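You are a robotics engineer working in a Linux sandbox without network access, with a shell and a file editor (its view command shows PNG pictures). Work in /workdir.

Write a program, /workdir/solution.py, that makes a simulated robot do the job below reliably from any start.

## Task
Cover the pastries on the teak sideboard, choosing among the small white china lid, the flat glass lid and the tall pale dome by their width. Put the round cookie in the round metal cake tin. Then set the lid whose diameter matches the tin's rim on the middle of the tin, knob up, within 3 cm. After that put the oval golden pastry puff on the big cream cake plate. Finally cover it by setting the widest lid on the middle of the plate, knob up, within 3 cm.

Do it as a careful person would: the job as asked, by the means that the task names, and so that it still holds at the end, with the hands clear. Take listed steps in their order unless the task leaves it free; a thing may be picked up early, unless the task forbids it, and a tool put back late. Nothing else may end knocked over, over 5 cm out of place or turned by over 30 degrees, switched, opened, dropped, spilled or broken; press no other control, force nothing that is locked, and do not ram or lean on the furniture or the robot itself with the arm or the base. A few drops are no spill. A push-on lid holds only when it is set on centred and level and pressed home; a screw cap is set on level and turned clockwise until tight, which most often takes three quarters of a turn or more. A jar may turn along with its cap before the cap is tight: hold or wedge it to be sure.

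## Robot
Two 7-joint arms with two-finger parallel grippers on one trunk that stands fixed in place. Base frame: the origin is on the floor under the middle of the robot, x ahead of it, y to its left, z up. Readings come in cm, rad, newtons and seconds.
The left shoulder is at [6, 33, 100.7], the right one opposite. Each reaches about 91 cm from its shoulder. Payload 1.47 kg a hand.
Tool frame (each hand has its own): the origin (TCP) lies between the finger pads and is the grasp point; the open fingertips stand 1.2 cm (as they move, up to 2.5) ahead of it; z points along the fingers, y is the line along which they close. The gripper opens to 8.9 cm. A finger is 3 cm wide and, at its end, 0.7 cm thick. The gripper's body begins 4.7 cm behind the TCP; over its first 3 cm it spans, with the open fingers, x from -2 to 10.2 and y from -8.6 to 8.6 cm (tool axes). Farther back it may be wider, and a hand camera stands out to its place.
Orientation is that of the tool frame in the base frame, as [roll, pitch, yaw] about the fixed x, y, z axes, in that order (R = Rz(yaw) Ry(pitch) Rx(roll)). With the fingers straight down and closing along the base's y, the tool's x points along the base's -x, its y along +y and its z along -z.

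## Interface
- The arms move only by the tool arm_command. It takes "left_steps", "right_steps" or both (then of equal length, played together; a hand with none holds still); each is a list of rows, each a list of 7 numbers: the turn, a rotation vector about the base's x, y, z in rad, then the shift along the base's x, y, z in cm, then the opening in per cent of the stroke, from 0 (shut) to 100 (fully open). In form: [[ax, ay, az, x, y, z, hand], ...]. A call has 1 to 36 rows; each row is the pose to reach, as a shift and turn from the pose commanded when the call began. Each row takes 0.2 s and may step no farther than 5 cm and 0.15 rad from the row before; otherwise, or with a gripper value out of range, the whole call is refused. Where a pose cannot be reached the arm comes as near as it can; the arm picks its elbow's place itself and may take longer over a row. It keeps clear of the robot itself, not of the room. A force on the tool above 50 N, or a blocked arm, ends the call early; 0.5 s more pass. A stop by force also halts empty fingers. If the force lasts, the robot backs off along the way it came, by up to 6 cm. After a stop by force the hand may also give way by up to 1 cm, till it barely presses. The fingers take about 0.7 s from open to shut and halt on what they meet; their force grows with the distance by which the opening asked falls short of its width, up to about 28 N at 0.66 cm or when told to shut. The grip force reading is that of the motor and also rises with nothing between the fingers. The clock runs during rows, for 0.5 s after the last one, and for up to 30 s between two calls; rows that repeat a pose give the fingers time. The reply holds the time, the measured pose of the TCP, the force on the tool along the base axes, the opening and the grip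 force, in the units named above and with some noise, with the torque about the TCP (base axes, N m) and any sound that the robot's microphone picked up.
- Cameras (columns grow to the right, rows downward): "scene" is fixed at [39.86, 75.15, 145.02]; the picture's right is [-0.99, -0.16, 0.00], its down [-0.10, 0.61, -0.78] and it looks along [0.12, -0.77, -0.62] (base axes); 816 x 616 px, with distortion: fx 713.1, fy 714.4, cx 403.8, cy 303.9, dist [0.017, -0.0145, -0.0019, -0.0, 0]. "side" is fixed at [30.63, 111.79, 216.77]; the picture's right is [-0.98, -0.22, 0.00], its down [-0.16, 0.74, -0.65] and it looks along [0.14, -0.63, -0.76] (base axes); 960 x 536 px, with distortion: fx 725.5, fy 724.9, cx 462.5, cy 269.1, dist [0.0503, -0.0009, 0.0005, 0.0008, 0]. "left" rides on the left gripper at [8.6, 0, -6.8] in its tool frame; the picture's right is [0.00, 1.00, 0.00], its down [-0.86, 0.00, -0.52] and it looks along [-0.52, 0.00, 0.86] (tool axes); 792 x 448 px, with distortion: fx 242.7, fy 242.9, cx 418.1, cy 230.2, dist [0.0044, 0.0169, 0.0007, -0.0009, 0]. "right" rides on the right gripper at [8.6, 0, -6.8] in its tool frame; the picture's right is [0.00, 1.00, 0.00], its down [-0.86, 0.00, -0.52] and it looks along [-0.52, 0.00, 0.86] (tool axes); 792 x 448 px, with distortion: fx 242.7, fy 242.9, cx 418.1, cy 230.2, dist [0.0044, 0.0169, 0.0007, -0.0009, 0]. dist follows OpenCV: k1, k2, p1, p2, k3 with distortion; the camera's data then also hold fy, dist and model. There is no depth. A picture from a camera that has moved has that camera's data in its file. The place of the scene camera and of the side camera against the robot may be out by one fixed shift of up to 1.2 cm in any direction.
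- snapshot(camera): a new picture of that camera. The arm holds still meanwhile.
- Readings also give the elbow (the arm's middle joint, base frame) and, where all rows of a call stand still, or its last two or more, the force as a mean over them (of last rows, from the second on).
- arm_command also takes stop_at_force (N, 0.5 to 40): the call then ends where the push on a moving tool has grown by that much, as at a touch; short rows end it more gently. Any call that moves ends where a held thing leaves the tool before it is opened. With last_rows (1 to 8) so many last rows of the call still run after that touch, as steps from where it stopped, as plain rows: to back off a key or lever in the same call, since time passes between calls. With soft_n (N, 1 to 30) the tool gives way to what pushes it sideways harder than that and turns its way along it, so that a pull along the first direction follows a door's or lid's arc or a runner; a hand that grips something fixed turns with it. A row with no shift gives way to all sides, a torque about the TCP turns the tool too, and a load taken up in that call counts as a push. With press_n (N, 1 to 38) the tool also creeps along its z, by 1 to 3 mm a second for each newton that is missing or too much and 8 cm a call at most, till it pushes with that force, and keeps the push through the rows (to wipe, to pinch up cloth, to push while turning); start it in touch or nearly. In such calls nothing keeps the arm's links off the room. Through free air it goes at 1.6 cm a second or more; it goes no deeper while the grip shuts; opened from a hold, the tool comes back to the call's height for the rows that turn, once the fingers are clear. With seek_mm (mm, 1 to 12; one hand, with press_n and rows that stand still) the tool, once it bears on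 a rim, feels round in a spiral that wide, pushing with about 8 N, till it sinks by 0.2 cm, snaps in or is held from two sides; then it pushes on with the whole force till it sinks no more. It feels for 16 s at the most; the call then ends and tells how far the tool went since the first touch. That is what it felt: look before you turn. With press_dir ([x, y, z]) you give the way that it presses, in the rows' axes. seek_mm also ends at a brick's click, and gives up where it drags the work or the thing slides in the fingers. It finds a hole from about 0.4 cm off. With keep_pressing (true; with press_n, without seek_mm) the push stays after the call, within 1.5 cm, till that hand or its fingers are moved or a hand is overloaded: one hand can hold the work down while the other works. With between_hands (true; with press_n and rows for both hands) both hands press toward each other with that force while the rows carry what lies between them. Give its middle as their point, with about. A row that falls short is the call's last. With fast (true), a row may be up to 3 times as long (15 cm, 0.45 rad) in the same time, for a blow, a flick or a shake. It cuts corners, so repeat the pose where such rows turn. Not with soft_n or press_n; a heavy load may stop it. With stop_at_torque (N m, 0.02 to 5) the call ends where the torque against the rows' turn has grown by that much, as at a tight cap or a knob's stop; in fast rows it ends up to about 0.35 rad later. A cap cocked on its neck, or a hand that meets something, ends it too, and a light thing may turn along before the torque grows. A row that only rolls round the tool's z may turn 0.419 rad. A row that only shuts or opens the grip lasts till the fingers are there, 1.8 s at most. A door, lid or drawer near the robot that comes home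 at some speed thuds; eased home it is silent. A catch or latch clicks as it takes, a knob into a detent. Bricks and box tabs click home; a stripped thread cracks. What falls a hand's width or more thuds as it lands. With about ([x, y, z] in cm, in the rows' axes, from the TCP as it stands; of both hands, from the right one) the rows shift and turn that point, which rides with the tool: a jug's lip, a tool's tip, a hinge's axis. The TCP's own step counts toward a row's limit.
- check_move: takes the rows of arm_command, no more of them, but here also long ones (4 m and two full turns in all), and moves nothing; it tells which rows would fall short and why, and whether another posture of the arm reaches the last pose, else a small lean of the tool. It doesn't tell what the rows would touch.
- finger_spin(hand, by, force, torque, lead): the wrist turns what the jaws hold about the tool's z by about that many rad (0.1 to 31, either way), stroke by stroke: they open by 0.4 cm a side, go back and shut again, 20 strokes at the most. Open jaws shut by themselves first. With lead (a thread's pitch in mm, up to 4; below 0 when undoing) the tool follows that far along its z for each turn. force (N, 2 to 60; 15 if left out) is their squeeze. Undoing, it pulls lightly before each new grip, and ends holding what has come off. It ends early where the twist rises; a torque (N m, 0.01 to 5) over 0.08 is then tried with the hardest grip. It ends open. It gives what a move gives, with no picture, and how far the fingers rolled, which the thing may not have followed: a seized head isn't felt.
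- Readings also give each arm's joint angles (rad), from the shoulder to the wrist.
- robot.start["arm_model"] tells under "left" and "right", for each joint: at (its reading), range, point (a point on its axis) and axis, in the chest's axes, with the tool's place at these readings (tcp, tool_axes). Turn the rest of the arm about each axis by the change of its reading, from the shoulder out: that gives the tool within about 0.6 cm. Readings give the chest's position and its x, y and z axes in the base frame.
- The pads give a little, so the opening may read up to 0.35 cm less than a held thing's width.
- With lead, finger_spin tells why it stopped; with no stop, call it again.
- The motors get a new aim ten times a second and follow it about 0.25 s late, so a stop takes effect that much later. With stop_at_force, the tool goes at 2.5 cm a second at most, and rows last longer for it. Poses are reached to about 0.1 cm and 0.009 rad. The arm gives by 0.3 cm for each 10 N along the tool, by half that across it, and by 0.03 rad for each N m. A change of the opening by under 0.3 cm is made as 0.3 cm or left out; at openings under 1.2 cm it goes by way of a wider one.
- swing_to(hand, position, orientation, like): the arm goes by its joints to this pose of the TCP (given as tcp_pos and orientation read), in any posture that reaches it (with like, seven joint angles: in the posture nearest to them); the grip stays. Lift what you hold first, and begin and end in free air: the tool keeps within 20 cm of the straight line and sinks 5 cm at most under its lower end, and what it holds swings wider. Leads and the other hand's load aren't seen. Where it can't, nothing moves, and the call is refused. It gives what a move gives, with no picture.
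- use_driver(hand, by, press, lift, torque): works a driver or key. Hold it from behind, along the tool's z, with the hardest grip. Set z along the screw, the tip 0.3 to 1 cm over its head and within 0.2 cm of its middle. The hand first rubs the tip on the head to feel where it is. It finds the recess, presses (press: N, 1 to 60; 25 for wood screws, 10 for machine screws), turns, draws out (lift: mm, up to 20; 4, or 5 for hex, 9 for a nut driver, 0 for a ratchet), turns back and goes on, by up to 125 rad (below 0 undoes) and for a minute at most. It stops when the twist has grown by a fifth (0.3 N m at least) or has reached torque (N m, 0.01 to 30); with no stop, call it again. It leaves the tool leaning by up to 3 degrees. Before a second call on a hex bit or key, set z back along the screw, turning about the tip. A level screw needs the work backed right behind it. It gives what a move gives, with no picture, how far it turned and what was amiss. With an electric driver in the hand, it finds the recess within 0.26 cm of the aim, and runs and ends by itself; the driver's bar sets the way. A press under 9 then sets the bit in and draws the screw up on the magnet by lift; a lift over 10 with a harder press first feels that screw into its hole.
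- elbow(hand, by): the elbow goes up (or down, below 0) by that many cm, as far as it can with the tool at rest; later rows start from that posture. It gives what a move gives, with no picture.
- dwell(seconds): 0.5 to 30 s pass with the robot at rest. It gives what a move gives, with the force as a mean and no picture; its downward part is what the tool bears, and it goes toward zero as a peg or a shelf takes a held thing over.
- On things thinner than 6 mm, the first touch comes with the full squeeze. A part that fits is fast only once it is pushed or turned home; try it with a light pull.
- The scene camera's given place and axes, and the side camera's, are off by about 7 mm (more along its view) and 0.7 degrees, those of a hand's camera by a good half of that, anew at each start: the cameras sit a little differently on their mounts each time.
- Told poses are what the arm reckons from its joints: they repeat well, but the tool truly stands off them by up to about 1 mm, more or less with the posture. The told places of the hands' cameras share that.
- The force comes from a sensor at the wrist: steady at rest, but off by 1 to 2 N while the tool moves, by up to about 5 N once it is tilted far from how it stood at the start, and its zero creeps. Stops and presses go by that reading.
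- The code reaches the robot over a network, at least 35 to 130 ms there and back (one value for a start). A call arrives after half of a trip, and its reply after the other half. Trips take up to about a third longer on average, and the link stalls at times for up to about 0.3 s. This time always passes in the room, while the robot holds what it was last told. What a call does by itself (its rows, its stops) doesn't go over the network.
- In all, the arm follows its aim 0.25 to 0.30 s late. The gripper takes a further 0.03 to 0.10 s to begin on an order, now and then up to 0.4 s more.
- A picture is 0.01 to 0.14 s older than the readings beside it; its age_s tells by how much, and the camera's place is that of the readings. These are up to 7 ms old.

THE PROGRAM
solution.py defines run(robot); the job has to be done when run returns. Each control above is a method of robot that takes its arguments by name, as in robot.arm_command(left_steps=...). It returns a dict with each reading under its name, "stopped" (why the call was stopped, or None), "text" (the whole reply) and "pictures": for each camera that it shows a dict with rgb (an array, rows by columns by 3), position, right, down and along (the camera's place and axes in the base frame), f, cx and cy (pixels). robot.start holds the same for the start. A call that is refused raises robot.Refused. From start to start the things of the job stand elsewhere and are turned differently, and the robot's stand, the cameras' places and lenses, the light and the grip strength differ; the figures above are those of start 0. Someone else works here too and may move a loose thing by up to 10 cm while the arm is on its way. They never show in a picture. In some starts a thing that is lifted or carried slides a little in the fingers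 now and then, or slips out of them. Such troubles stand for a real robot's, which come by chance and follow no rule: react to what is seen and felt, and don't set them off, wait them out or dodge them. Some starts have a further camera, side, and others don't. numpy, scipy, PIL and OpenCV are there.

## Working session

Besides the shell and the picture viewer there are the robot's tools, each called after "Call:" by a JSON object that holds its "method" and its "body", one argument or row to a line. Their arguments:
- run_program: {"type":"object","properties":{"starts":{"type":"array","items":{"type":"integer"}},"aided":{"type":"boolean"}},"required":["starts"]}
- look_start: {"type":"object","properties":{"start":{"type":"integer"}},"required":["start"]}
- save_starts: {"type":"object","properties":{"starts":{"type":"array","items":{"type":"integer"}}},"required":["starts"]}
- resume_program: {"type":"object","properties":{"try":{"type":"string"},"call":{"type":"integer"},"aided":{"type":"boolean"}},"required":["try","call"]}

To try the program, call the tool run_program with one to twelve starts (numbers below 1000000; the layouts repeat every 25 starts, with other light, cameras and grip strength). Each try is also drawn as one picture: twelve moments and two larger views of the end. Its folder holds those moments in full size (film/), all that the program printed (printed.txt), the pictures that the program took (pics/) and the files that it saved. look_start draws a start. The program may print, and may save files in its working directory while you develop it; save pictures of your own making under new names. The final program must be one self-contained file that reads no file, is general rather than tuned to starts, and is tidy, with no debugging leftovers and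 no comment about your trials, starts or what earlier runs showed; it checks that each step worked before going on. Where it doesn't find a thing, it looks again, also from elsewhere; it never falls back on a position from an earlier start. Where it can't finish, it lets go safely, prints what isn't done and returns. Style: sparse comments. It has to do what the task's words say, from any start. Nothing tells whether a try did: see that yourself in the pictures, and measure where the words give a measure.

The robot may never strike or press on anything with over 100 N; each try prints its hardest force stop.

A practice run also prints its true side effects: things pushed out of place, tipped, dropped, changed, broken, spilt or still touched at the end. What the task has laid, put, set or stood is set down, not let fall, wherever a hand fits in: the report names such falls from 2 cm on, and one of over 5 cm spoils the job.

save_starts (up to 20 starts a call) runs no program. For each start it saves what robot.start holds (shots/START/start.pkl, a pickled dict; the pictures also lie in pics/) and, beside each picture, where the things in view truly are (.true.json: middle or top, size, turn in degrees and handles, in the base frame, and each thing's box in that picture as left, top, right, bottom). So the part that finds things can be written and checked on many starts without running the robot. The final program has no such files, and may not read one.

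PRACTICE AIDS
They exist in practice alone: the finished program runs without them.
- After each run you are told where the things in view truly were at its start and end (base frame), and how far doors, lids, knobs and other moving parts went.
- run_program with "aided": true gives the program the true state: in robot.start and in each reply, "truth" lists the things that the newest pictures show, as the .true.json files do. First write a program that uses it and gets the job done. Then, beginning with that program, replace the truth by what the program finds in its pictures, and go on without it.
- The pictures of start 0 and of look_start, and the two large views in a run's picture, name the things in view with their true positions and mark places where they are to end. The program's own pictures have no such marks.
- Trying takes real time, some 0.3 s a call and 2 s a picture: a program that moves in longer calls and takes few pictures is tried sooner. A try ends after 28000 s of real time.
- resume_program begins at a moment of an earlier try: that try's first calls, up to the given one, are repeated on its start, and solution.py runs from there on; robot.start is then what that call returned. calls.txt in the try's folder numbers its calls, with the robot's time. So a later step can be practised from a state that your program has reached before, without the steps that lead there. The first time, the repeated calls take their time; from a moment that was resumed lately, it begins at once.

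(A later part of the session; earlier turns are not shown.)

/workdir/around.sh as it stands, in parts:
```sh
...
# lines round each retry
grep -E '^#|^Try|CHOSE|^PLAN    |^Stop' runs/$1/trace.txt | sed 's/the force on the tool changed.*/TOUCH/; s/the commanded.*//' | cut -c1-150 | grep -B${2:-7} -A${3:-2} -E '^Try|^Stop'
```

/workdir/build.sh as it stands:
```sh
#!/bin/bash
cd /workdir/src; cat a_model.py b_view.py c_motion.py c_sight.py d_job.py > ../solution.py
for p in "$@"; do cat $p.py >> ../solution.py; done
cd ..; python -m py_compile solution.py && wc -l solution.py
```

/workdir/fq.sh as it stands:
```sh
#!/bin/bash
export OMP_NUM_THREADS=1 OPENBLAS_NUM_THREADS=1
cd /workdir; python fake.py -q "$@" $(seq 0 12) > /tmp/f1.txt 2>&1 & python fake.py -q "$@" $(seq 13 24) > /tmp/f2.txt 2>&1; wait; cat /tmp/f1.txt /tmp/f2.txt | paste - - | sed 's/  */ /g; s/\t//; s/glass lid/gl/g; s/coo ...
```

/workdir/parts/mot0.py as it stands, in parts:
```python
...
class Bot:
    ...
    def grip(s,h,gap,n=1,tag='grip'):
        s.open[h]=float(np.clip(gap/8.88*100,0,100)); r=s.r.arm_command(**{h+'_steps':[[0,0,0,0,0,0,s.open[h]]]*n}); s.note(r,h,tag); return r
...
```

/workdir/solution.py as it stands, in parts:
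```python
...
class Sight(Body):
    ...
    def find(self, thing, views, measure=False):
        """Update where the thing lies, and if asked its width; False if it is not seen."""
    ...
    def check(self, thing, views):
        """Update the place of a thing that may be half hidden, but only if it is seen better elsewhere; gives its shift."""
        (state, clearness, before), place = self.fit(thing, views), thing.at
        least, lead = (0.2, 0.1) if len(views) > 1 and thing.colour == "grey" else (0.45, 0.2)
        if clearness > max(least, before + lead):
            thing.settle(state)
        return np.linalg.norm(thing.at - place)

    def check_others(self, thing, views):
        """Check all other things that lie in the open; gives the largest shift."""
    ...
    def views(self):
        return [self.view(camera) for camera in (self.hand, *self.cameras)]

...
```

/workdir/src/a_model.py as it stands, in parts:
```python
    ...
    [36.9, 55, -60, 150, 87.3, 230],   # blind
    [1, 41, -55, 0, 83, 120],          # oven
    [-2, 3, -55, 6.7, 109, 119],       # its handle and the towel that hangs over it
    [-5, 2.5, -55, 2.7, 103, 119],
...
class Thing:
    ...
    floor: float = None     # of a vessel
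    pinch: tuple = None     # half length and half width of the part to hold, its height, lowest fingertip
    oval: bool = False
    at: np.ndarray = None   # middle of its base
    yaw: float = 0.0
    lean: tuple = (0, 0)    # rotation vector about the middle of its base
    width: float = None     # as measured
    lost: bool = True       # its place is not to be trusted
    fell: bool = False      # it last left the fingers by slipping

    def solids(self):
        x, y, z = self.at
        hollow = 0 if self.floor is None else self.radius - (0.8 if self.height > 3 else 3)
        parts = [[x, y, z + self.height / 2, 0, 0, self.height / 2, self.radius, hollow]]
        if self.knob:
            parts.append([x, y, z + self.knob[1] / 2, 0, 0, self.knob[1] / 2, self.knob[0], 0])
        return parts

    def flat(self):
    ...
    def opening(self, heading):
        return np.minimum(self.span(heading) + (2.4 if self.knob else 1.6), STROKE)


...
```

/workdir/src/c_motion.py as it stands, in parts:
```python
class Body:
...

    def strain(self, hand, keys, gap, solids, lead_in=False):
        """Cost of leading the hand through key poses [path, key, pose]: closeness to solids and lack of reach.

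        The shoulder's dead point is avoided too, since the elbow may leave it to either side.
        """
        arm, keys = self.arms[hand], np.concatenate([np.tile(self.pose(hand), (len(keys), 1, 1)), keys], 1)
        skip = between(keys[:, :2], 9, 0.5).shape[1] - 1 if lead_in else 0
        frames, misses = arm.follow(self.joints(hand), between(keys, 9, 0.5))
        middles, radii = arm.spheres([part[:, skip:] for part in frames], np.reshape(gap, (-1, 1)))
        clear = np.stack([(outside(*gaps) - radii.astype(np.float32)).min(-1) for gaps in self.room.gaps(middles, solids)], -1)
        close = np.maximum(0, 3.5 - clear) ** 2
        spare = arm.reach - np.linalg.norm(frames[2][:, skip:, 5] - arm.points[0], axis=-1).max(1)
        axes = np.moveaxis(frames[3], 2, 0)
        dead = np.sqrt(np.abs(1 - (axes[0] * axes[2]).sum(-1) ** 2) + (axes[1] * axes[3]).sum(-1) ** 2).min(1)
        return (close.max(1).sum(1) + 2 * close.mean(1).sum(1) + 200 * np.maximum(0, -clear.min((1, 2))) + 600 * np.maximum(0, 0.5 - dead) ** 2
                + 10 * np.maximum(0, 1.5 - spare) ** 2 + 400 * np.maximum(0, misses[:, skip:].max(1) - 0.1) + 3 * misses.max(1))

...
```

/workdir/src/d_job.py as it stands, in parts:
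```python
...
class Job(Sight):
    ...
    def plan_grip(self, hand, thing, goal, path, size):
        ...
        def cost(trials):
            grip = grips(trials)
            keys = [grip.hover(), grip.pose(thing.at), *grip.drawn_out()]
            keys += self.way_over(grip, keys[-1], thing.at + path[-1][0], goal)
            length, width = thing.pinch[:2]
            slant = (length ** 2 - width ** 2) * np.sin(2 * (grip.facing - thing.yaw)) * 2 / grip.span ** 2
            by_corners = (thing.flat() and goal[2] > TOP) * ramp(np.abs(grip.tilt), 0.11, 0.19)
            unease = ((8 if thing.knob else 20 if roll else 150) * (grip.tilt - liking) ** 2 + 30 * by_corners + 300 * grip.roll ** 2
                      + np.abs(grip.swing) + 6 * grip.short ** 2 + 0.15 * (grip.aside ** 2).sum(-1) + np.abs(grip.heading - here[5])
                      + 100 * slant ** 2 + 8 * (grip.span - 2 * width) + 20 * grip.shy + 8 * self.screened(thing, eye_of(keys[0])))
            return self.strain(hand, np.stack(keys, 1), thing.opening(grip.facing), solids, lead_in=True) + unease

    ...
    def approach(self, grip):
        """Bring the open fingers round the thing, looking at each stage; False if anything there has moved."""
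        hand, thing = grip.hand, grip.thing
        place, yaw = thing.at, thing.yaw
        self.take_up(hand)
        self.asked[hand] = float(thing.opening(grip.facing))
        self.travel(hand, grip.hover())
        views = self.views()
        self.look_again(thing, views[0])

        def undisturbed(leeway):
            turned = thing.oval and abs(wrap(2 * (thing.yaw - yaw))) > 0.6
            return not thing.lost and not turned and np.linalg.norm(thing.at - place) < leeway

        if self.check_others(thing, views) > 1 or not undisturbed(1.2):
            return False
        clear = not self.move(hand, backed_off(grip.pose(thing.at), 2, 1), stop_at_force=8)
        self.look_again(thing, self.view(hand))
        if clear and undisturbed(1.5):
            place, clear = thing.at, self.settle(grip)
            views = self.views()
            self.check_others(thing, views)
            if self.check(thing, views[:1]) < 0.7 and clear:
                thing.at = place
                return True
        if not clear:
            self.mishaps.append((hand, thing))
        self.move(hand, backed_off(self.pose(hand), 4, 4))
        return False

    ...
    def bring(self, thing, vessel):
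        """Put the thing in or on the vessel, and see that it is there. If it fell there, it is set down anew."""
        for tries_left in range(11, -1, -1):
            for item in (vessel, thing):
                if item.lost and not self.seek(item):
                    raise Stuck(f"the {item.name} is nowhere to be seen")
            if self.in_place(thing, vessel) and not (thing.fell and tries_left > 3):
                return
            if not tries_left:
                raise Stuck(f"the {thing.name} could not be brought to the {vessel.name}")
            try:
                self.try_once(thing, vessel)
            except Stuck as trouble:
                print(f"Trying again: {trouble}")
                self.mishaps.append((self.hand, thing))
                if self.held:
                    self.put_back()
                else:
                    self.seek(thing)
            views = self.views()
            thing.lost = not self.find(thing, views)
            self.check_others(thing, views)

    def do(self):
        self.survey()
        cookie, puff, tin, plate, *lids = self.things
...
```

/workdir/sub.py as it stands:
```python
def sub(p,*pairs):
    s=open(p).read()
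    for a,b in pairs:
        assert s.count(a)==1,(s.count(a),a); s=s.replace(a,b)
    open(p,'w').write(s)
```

```bash
cd /workdir; cat > /tmp/e.py <<'E'
from sub import sub
sub('src/a_model.py',('''    [1, 41, -55, 0, 83, 120],          # oven
''','''    [1, 41, -55, 0.5, 83, 120],        # oven
'''),('''    fell: bool = False      # it last left the fingers by slipping
''','''    fell: bool = False      # it last left the fingers by slipping
    margin: float = 0.0     # least clearance on the way to it; it grows with each bump
'''))
sub('src/c_motion.py',('def strain(self, hand, keys, gap, solids, lead_in=False):','def strain(self, hand, keys, gap, solids, lead_in=False, margin=0):'),
('''200 * np.maximum(0, -clear.min((1, 2))) + 600 * np.maximum(0, 0.5 - dead) ** 2
                + 10 * np.maximum(0, 1.5 - spare) ** 2 + 400''','''200 * np.maximum(0, margin - clear.min((1, 2)))
                + 600 * np.maximum(0, 0.5 - dead) ** 2 + 10 * np.maximum(0, 1.5 - spare) ** 2
                + 400'''))
sub('src/d_job.py',('thing.opening(grip.facing), solids, lead_in=True) + unease','thing.opening(grip.facing), solids, True, thing.margin) + unease'),
('''        if not clear:
            self.mishaps.append((hand, thing))
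''','''        if not clear:
            self.mishaps.append((hand, thing))
            thing.margin = min(thing.margin + 0.3, 0.6)
'''))
E
PYTHONPATH=. python /tmp/e.py; ./build.sh dev aided_tail; ./fq.sh 2>&1 | sed 's/furn/f/; s/ arm .* dome tin//; s/ arm .* gl tin//; s/cpu=[0-9]* //; s/CLEAR/C/g; s/puff/pf/g'
```

```text
1293 solution.py
== 0 t=109 f 1.2 0 b0 gl t41 thing 1.2 tin ck l10 | gl l13 | pf l13 | dome l2 |
== 1 t=118 f 0.8 2 b5 - t0 thing 0.9 tin ck l24 | gl l15 | pf l11 | dome l2 |
== 2 t=131 f 0.8 0 b20 gl t47 held thing 0.8 tin ck l20 | gl l77 | pf l39! | C pf 7 | pf l37! | pf l11 | dome l2 |
== 3 t=110 f 1.4 0 b0 gl t44 held thing 1.2 tin ck l10 | gl l13 | pf l25 | dome l2 |
== 4 t=110 f -0.4 2 b8 - t0 thing 1.2 tin ck l16 | gl l13 | pf l14 | dome l0 |
== 5 t=109 f 1.1 0 b20 gl t43 held thing 0.6 dome ck l12 | gl l12 | pf l31 | dome l2 |
== 6 t=111 f 1.2 0 b0 gl t45 thing 0.8 tin ck l17 | gl l14 | pf l13 | dome l0 |
== 7 t=131 f 1.1 3 b5 - t0 thing 1.2 tin ck l11 | gl l13 | pf l38! | C pf 6 | pf l35! | pf l9 | dome l2 |
== 8 t=136 f 1.2 0 b0 gl t42 thing 1.2 tin ck l10 | gl l13 | pf l43! | C pf 8 | pf l39! | pf l13 | dome l2 |
== 9 t=109 f 0.0 3 b5 - t0 thing 0.6 dome ck l12 | gl l12 | pf l25 | dome l0 |
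== 10 t=145 f 0.0 0 b20 gl t44 thing 0.3 dome ck r81 | C ck 1 | gl r35! | C gl 4 | gl r31 | gl r13 | pf r97! | C pf 8 | pf r101! | pf r50! | C pf 1 | dome r2 |
== 11 t=136 f 0.5 0 b0 gl t47 thing 0.6 tin ck l29 | gl l16 | pf l37! | C pf 7 | pf l40! | pf l13 | dome l1 |
== 12 t=136 f 1.2 0 b0 gl t72 held thing 0.9 tin ck l63 | C ck 6 | ck l33 | ck l9 | gl l14 | pf l10 | dome l1 |
== 13 t=108 f 1.0 0 b20 gl t44 held thing 1.2 tin ck l17 | gl l13 | pf l16 | dome l0 |
== 14 t=112 f -0.1 2 b5 - t0 thing 1.2 tin ck l11 | gl l13 | pf l14 | dome l2 |
== 15 t=157 f 1.4 0 b0 gl t70 held thing 0.8 tin ck l47 | C ck 5 | ck l35 | ck l9 | gl l13 | pf l25! | C pf 5 | pf l19! | pf l8 | dome l4 |
== 16 t=113 f 1.3 0 b0 gl t47 held thing 0.8 tin ck l24 | gl l14 | pf l17 | dome l2 |
== 17 t=130 f 1.2 0 b0 gl t41 thing 1.2 tin ck l10 | gl l13 | pf l34! | C pf 7 | pf l34! | pf l10 | dome l2 |
== 18 t=126 f 1.2 0 b20 gl t41 thing 1.2 tin ck l10 | gl l13 | pf l23! | C pf 7 | pf l33! | pf l6 | dome l2 |
== 19 t=137 f 0.2 0 b0 gl t64 thing 0.3 tin ck l65 | C ck 5 | ck l34 | ck l25 | gl l37 | pf l25 | dome r7 |
== 20 t=110 f 1.3 0 b0 gl t45 held thing 1.0 dome ck l22 | gl l13 | pf l16 | dome l2 |
== 21 t=136 f -0.0 1 b15 pf t68 thing 0.7 dome ck l25 | gl l14 | pf l54! | C pf 9 | pf l43! | pf l10 | dome l2 |
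== 22 t=128 f 1.2 0 b0 gl t41 thing 0.1 dome ck l10 | gl l12 | pf l38! | C pf 9 | pf l44! | pf l6 | dome l3 |
== 23 t=130 f -0.6 2 b9 - t0 thing 0.4 dome ck l10 | gl l12 | pf l60! | C pf 9 | pf l62! | pf l7 | dome l2 |
== 24 t=111 f 1.2 0 b20 gl t45 thing 0.8 tin ck l20 | gl l14 | pf l9 | dome l0 |
```

Call:
{"method": "run_program", "body": {
  "starts": [3021,3035,3060,3023],
  "aided": true
}}

```text
start 3021: the program ran to its end; ended at 190 s after 140 calls; force stops 0; side effects: none; picture: runs/052_start3021/film.png
truly, at the start (base frame, cm): cashew cookie middle [52.6, -20.1, 83.4], turned -178.0 degrees; round cake tin middle [54.0, -5.0, 86.0], turned -90.0 degrees; glass pot lid middle [74.0, -4.0, 85.2], turned -90.0 degrees; curry puff middle [51.7, -30.4, 84.3], turned 166.0 degrees; cake plate middle [58.0, 20.0, 83.9], turned -90.0 degrees; cake dome middle [67.7, -24.0, 89.5], turned -90.0 degrees; china mug lid middle [47.0, 37.0, 84.5], turned -90.0 degrees
truly, at the end (base frame, cm): cashew cookie middle [54.2, -5.2, 83.7], turned -180.0 degrees; round cake tin middle [54.0, -5.0, 86.0], turned -90.0 degrees; glass pot lid middle [54.2, -5.0, 91.2], turned -90.0 degrees; cake plate middle [58.0, 20.0, 83.9], turned -90.0 degrees; cake dome middle [58.3, 19.8, 90.5], turned -90.0 degrees; big black oven door middle [43.0, -62.3, 103.1], turned to 0.0 degrees (shut 0.0, open 88.0); pink towel middle [51.4, -66.0, 117.3], its own corners [[40.9, -33.8, 103.7], [42.1, -100.9, 104.9], [72.2, -98.2, 113.3], [72.1, -34.3, 113.0]], 69% lying open
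truly, parts that move: big black oven door turns from 0 (shut) to 88 (open) degrees: 0 at the start, 0 to 0 on the way, 0 at the end; back blind slat turns from -2 (shut) to 70 (open) degrees: 0 at the start, 0 to 0 on the way, 0 at the end; back blind slat turns from -2 (shut) to 70 (open) degrees: 0 at the start, 0 to 0 on the way, 0 at the end; teak sideboard eighth door turns from 0 (shut) to 100 (open) degrees: 0 at the start, 0 to 0 on the way, 0 at the end; back blind slat turns from -2 (shut) to 70 (open) degrees: 0 at the start, 0 to 0 on the way, 0 at the end; back blind slat turns from -2 (shut) to 70 (open) degrees: 0 at the start, 0 to 0 on the way, 0 at the end; back blind slat turns from -2 (shut) to 70 (open) degrees: 0 at the start, 0 to 0 on the way, 0 at the end

start 3035: the program ran to its end; ended at 230 s after 178 calls; force stops 0; side effects: none; picture: runs/052_start3035/film.png
truly, at the start (base frame, cm): cashew cookie middle [28.6, -43.6, 83.4], turned 121.0 degrees; round cake tin middle [45.3, -38.2, 86.0], turned -135.0 degrees; glass pot lid middle [60.1, -51.6, 85.2], turned -135.0 degrees; curry puff middle [22.4, -50.3, 84.3], turned 108.0 degrees; cake plate middle [65.8, -23.3, 83.9], turned -135.0 degrees; cake dome middle [41.6, -61.3, 89.5], turned -135.0 degrees; china mug lid middle [70.0, -3.5, 84.5], turned -135.0 degrees; back blind slat middle [55.8, -67.2, 145.5], turned to 0.0 degrees (shut -2.0, open 70.0); back blind slat middle [61.2, -61.8, 145.5], turned to 0.0 degrees (shut -2.0, open 70.0)
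truly, at the end (base frame, cm): cashew cookie middle [45.3, -38.1, 83.7], turned -142.0 degrees; round cake tin middle [45.3, -38.2, 86.0], turned -135.0 degrees; glass pot lid middle [45.3, -38.1, 91.2], turned -150.0 degrees; curry puff middle [65.9, -23.2, 85.1], turned 90.0 degrees; cake plate middle [65.8, -23.3, 83.9], turned -135.0 degrees; cake dome middle [65.8, -23.2, 90.5], turned -103.0 degrees; back blind slat middle [72.1, -51.0, 145.5], turned to 0.0 degrees (shut -2.0, open 70.0); back blind slat middle [66.6, -56.4, 145.5], turned to 0.0 degrees (shut -2.0, open 70.0); drinking glass middle [86.3, -19.8, 88.8], turned -135.0 degrees
truly, parts that move: back blind slat turns from -2 (shut) to 70 (open) degrees: 0 at the start, 0 to 0 on the way, 0 at the end; back blind slat turns from -2 (shut) to 70 (open) degrees: 0 at the start, 0 to 0 on the way, 0 at the end; teak sideboard eighth door turns from 0 (shut) to 100 (open) degrees: 0 at the start, 0 to 0 on the way, 0 at the end; big black oven door turns from 0 (shut) to 88 (open) degrees: 0 at the start, 0 to 0 on the way, 0 at the end; back blind slat turns from -2 (shut) to 70 (open) degrees: 0 at the start, 0 to 0 on the way, 0 at the end; back blind slat turns from -2 (shut) to 70 (open) degrees: 0 at the start, 0 to 0 on the way, 0 at the end
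Trying again: the glass lid slipped out
Trying again: the arm fell short
Trying again: the puff slipped out

start 3060: the program ran to its end; ended at 361 s after 280 calls; force stops 0; side effects: none; picture: runs/052_start3060/film.png
truly, at the start (base frame, cm): cashew cookie middle [28.6, -43.6, 83.4], turned 121.0 degrees; round cake tin middle [45.3, -38.2, 86.0], turned -135.0 degrees; glass pot lid middle [60.1, -51.6, 85.2], turned -135.0 degrees; curry puff middle [22.4, -50.3, 84.3], turned 108.0 degrees; cake plate middle [65.8, -23.3, 83.9], turned -135.0 degrees; cake dome middle [41.6, -61.3, 89.5], turned -135.0 degrees
truly, at the end (base frame, cm): cashew cookie middle [45.2, -38.8, 83.7], turned 178.0 degrees; round cake tin middle [45.3, -38.2, 86.0], turned -135.0 degrees; glass pot lid middle [45.3, -38.8, 91.2], turned 143.0 degrees; curry puff middle [66.0, -23.6, 85.1], turned -105.0 degrees; cake plate middle [65.8, -23.3, 83.9], turned -135.0 degrees; cake dome middle [65.9, -23.4, 90.5], turned -111.0 degrees
truly, parts that move: back blind slat turns from -2 (shut) to 70 (open) degrees: 0 at the start, 0 to 0 on the way, 0 at the end; back blind slat turns from -2 (shut) to 70 (open) degrees: 0 at the start, 0 to 0 on the way, 0 at the end; back blind slat turns from -2 (shut) to 70 (open) degrees: 0 at the start, 0 to 0 on the way, 0 at the end; big black oven door turns from 0 (shut) to 88 (open) degrees: 0 at the start, 0 to 0 on the way, 0 at the end; teak sideboard eighth door turns from 0 (shut) to 100 (open) degrees: 0 at the start, 0 to 0 on the way, 0 at the end
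Trying again: the puff slipped out

start 3023: the program ran to its end; ended at 156 s after 126 calls; force stops 0; side effects: none; picture: runs/052_start3023/film.png
truly, at the start (base frame, cm): cashew cookie middle [49.4, -11.3, 83.4], turned 24.0 degrees; round cake tin middle [59.0, 5.0, 86.0], turned -90.0 degrees; glass pot lid middle [79.0, 6.0, 85.2], turned -90.0 degrees; curry puff middle [58.4, -18.5, 84.3], turned 75.0 degrees; cake plate middle [63.0, 30.0, 83.9], turned -90.0 degrees; cake dome middle [72.7, -14.0, 89.5], turned -90.0 degrees; big black oven door middle [48.0, -52.4, 103.1], turned to 0.0 degrees (shut 0.0, open 88.0)
truly, at the end (base frame, cm): cashew cookie middle [59.0, 5.2, 83.7], turned 31.0 degrees; round cake tin middle [59.0, 5.0, 86.0], turned -90.0 degrees; glass pot lid middle [58.9, 5.1, 91.2], turned -100.0 degrees; cake plate middle [63.0, 30.0, 83.9], turned -90.0 degrees; cake dome middle [63.3, 30.0, 90.5], turned -91.0 degrees; big black oven door middle [48.0, -52.4, 103.1], turned to 0.0 degrees (shut 0.0, open 88.0); pink towel middle [56.4, -56.0, 117.3], its own corners [[46.4, -24.1, 103.6], [47.1, -90.9, 104.9], [77.2, -88.2, 113.3], [77.1, -24.3, 113.0]], 68% lying open
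truly, parts that move: big black oven door turns from 0 (shut) to 88 (open) degrees: 0 at the start, 0 to 0 on the way, 0 at the end; back blind slat turns from -2 (shut) to 70 (open) degrees: 0 at the start, 0 to 0 on the way, 0 at the end; back blind slat turns from -2 (shut) to 70 (open) degrees: 0 at the start, 0 to 0 on the way, 0 at the end; teak sideboard eighth door turns from 0 (shut) to 100 (open) degrees: 0 at the start, 0 to 0 on the way, 0 at the end; back blind slat turns from -2 (shut) to 70 (open) degrees: 0 at the start, 0 to 0 on the way, 0 at the end; back blind slat turns from -2 (shut) to 70 (open) degrees: 0 at the start, 0 to 0 on the way, 0 at the end; back blind slat turns from -2 (shut) to 70 (open) degrees: 0 at the start, 0 to 0 on the way, 0 at the end
```

```bash
cd /workdir; cp solution.py /tmp/dev052.py; ./build.sh; cat > dg.sh <<'E'
#!/bin/bash
# digest: choices, bumps, stops
for r in "$@"; do echo "== $r"; awk '/^PLAN [a-z]/{p[$0]=1; last[$2 substr($3,1,1) substr($4,1,1)]=$0} /^CHOSE/{printf "%s ", $2 ($2=="glass"?$4:$3); next} /^Try|^Stop|^DRAW|^SEEK/{printf "\n   %s\n", substr($0,1,60); next}
/^#/{ g=$0; sub(/.*gap /,"",g); split(g,a," "); f=a[2]+0; s=$0; sub(/ F\[.*/,"",s); gsub(/  */," ",s);
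 if ($0 ~ /left the|blocked|fell|above/) printf "\n   %s gap %s %s LEFT", s, a[1], a[2];
 else if ($0 ~ /changed by/ && f<1 && $4!="n" && a[1]>4.5 && a[1]<6.2) printf "\n   %s BUMP\n", s;
 else if (f>1.5 && pf<=1.5) printf "\n   %s gap %s %s\n", s, a[1], a[2]; pf=f }' runs/$r/trace.txt | grep -v '^ *$'; done
E
chmod +x dg.sh; ./dg.sh 052_start3021 052_start3035 052_start3060
```

```text
1207 solution.py
== 052_start3021
cookiel23 
   #18 34.2 l n1 [ 52.46 -19.78 85.31] [ -0. -2. 123.] gap 4.85 5.2N
glassl14 
   #43 65.2 l n1 [73.38 -4.03 88.34] [ 0. 46. 1.] gap 3.6 25.8N
puffl74! puffl63! 
   #69 98.8 l n1 [ 51.27 -29.84 86.51] [-13. 31. -18.] gap 3.89 3.6N
   #71 101.0 l n1 [ 51.24 -29.85 86.46] [-13. 31. -18.] gap 3.83 5.3N
puffl10 
   #95 132.1 l n1 [ 47.21 -22.16 85.92] [ 2. -7. -183.] gap 3.63 2.8N
   #97 134.2 l n1 [ 47.2 -22.16 85.94] [ 2. -7. -183.] gap 3.6 6.4N
domel2 
   #122 167.7 l n1 [ 67.53 -23.36 96.76] [ 0. 51. -75.] gap 2.51 26.0N
== 052_start3035
cookier81 
   #17 33.0 r n1 [ 28.34 -43.38 85.73] [ -0. 26. -175.] gap 4.88 8.6N
glassr28 
   #42 62.7 r n1 [ 59.58 -50.98 88.35] [ 0. 50. -45.] gap 3.59 27.9N
   #44 66.3 r n19 [ 64.06 -42.53 92.21] [ 0. 41. -45.] gap 0.0 17.4N LEFT
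   Trying again: the glass lid slipped out
glassr4 
   #60 81.7 r n1 [ 62.41 -45.62 88.4 ] [ 1. 48. -71.] gap 3.55 27.5N
puffr111! puffl119! 
   #90 122.0 l n1 [ 22.37 -50. 85.8 ] [ 7. 57. -126.] gap 4.45 1.3N LEFT
   #91 123.4 l n1 [ 22.38 -50. 85.82] [ 7. 57. -126.] gap 4.24 8.5N
   Trying again: the arm fell short
puffl100 
   #115 157.4 l n1 [ 22.37 -49.67 85.75] [ -3. 57. -100.] gap 3.4 17.0N LEFT
   Trying again: the puff slipped out
puffl78 
   #133 174.3 l n1 [ 22.3 -49.88 85.86] [ -4. 58. -102.] gap 3.51 0.4N LEFT
   #134 175.8 l n1 [ 22.31 -49.87 85.87] [ -4. 58. -102.] gap 3.4 7.2N
domer2 
   #160 210.0 r n1 [ 41.72 -60.85 96.47] [ -0. 60. -115.] gap 2.53 28.1N
== 052_start3060
cookier80 cookier82 cookier45 
   #24 43.1 r n1 [ 28.4 -43.7 85.75] [ 0. 27. -175.] gap 4.88 4.0N
   #26 45.2 r n1 [ 28.39 -43.75 85.78] [ 0. 27. -175.] gap 4.88 7.7N
cookier70 
   #51 78.0 r n1 [ 29.73 -42.98 85.75] [ 0. 24. -174.] gap 4.92 6.9N
glassr44! glassr45! 
   #76 110.6 r n1 [ 59.2 -51.12 88.35] [ 0. 42. -29.] gap 3.48 20.6N
glassr28 
   #98 136.7 r n1 [ 60.52 -48.01 88.43] [ 0. 30. 8.] gap 3.6 20.5N
puffr82! puffr107! 
   #124 174.8 r n1 [ 22.7 -49.99 86.45] [ 13. 37. -193.] gap 6.08 2.4N
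   #126 177.4 r n1 [ 22.71 -49.98 86.43] [ 13. 37. -193.] gap 6.08 4.3N
   #128 179.5 r n1 [ 22.69 -49.99 86.43] [ 12. 36. -193.] gap 5.92 3.7N
   #130 181.6 r n1 [ 22.69 -50. 86.47] [ 12. 36. -193.] gap 5.76 2.4N
   #132 183.7 r n1 [ 22.68 -50.01 86.41] [ 13. 37. -193.] gap 5.64 4.1N
   #134 185.9 r n1 [ 22.71 -49.97 86.46] [ 13. 37. -193.] gap 5.52 3.8N
   #136 188.0 r n1 [ 22.7 -49.99 86.41] [ 13. 37. -193.] gap 5.45 4.0N
   #138 190.1 r n1 [ 22.71 -50. 86.46] [ 13. 37. -193.] gap 5.28 3.3N
   #140 192.7 r n1 [ 22.7 -49.99 86.42] [ 12. 37. -193.] gap 5.2 5.0N
   #142 194.8 r n1 [ 22.72 -49.99 86.46] [ 12. 37. -193.] gap 5.12 4.4N
   #144 197.0 r n1 [ 22.7 -49.97 86.41] [ 12. 37. -193.] gap 5.08 5.7N
   #145 197.9 r n2 [ 22.65 -50.03 87.28] [ 12. 37. -192.] gap 4.72 0.1N LEFT
   Trying again: the puff slipped out
puffr90! puffr103! puffr88! puffr100! puffr86! puffr103! puffr85! puffr100! puffr84! puffr103! puffr89! puffr104! 
   #198 265.3 r n1 [ 23.37 -50.49 86.22] [ 7. 35. -182.] gap 4.96 2.4N
   #200 267.5 r n1 [ 23.37 -50.49 86.23] [ 7. 35. -182.] gap 4.88 4.9N
   #202 269.6 r n1 [ 23.37 -50.48 86.19] [ 7. 35. -182.] gap 4.84 5.2N
puffr19 
   #226 298.2 r n1 [ 28.76 -46.64 86.28] [ 6. 24. -191.] gap 3.64 2.7N
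   #228 300.3 r n1 [ 28.76 -46.63 86.3 ] [ 6. 24. -191.] gap 3.6 4.5N
   #230 303.0 r n1 [ 28.78 -46.64 86.32] [ 6. 24. -191.] gap 3.56 7.3N
domer2 domer2 
   #262 339.1 r n1 [ 41.65 -60.98 96.42] [ 0. 62. -109.] gap 2.56 20.5N
```

```bash
cd /workdir; T=runs/052_start3060/trace.txt; awk '/^#145 /{f=1} /^#196 /{f=0} f' $T | grep -v "FIT \(cookie\|tin\|plate\|china\|glass\|dome\)\|PLAN" | sed 's/the force on the tool changed.*/TOUCH/; s/in row.*hand)://; s/  */ /g; s/cpu.*//; s/lean \[0. 0.\]//' | cut -c1-110 | head -24; grep "FIT \(cookie\|tin\|plate\|china\|glass\|dome\)" $T | awk '{for(i=1;i<=NF;i++){if($i ~ /^#/) n=substr($i,2)+0; if($i=="moved") m=$(i+1)} if(n>145&&n<196&&m>0.9) print}' | sed 's/  */ /g; s/cpu.*//' | cut -c1-120 | head -12
```

```text
#145 197.9 r n2 [ 22.65 -50.03 87.28] [ 12. 37. -192.] F[0.0, 0.3, 0.6] gap 4.72 0.1N the held thing left the 
Trying again: the puff slipped out
#146 199.0 r n1 [ 22.63 -50.03 87.31] [ 12. 37. -193.] F[0.1, 0.1, 0.4] gap 5.72 0.0N 
#147 200.3 r n3 [ 25.76 -49.64 96.22] [ 12. 37. -193.] F[-0.3, -0.1, 0.2] gap 5.72 0.0N 
 FIT puff v3 #150 1.16 (was 0.00) [ 22.36 -51.85 83. ] yaw 138  moved 1.8 err 1.3 tilt 0 
CHOSE puff r90!
CHOSE puff r103!
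#151 208.4 r n6 [ 26.11 -51.63 94.85] [ 7. 37. -179.] F[-0.5, 0.6, 0.8] gap 7.21 0.2N 
 FIT puff v1 #154 0.90 (was 0.13) [ 22.81 -50.7 83. ] yaw 136  moved 1.2 err 0.2 tilt 0 
 FIT puff v3 #157 1.17 (was 0.91) [ 22.34 -51.86 83. ] yaw 137  moved 1.3 err 1.3 tilt 0 
CHOSE puff r88!
CHOSE puff r100!
#158 217.2 r n3 [ 27.3 -52.06 94.65] [ 2. 37. -173.] F[-0.3, -0.1, 0.6] gap 7.21 0.1N 
 FIT puff v1 #161 0.89 (was 0.10) [ 22.79 -50.71 83. ] yaw 136  moved 1.2 err 0.2 tilt 0 
 FIT puff v3 #164 1.15 (was 0.91) [ 22.31 -51.83 83. ] yaw 138  moved 1.2 err 1.3 tilt 0 
CHOSE puff r86!
CHOSE puff r103!
#165 225.8 r n3 [ 25.75 -50.78 94.91] [ 4. 36. -178.] F[-0.3, -0.3, 0.0] gap 7.21 0.2N 
 FIT puff v1 #168 0.90 (was 0.13) [ 22.8 -50.72 83. ] yaw 135  moved 1.2 err 0.2 tilt 0 
 FIT puff v3 #171 1.17 (was 0.90) [ 22.31 -51.9 83. ] yaw 136  moved 1.3 err 1.4 tilt 0 
CHOSE puff r85!
CHOSE puff r100!
#172 235.3 r n3 [ 27.32 -51.63 94.67] [ 2. 36. -174.] F[-0.1, -0.3, 0.2] gap 7.52 0.1N 
 FIT puff v1 #175 0.90 (was 0.15) [ 22.82 -50.73 83. ] yaw 136  moved 1.3 err 0.2 tilt 0 
```

```bash
cd /workdir; cat > /tmp/e.py <<'E'
from sub import sub
sub('src/d_job.py',('''            thing.lost = not self.find(thing, views)
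            self.check_others(thing, views)
''','''            thing.lost = not self.find(thing, views)
            if not thing.lost:
                self.check(thing, views[:1])     # the hand's camera is the nearest, and has the last word
            self.check_others(thing, views)
'''))
E
PYTHONPATH=. python /tmp/e.py; ./build.sh; cp solution.py bak/solution_053.py; rm -rf bak/src_053; cp -r src bak/src_053; ./fq.sh -m 1 2>&1 | awk '{print $2,$3,($0 ~ /Stop|Error|Trace/ ? $0 : "ok")}' | tr '\n' ';' | cut -c1-1500
```

```text
1209 solution.py
0 t=145 ok;1 t=126 ok;2 t=173 ok;3 t=123 ok;4 t=134 ok;5 t=115 ok;6 t=136 ok;7 t=143 ok;8 t=169 ok;9 t=139 ok;10 t=139 ok;11 t=120 ok;12 t=174 ok;13 t=114 ok;14 t=150 ok;15 t=153 ok;16 t=116 ok;17 t=145 ok;18 t=149 ok;19 t=76 ok;20 t=139 ok;21 t=114 ok;22 t=114 ok;23 t=153 ok;24 t=150 ok;
```

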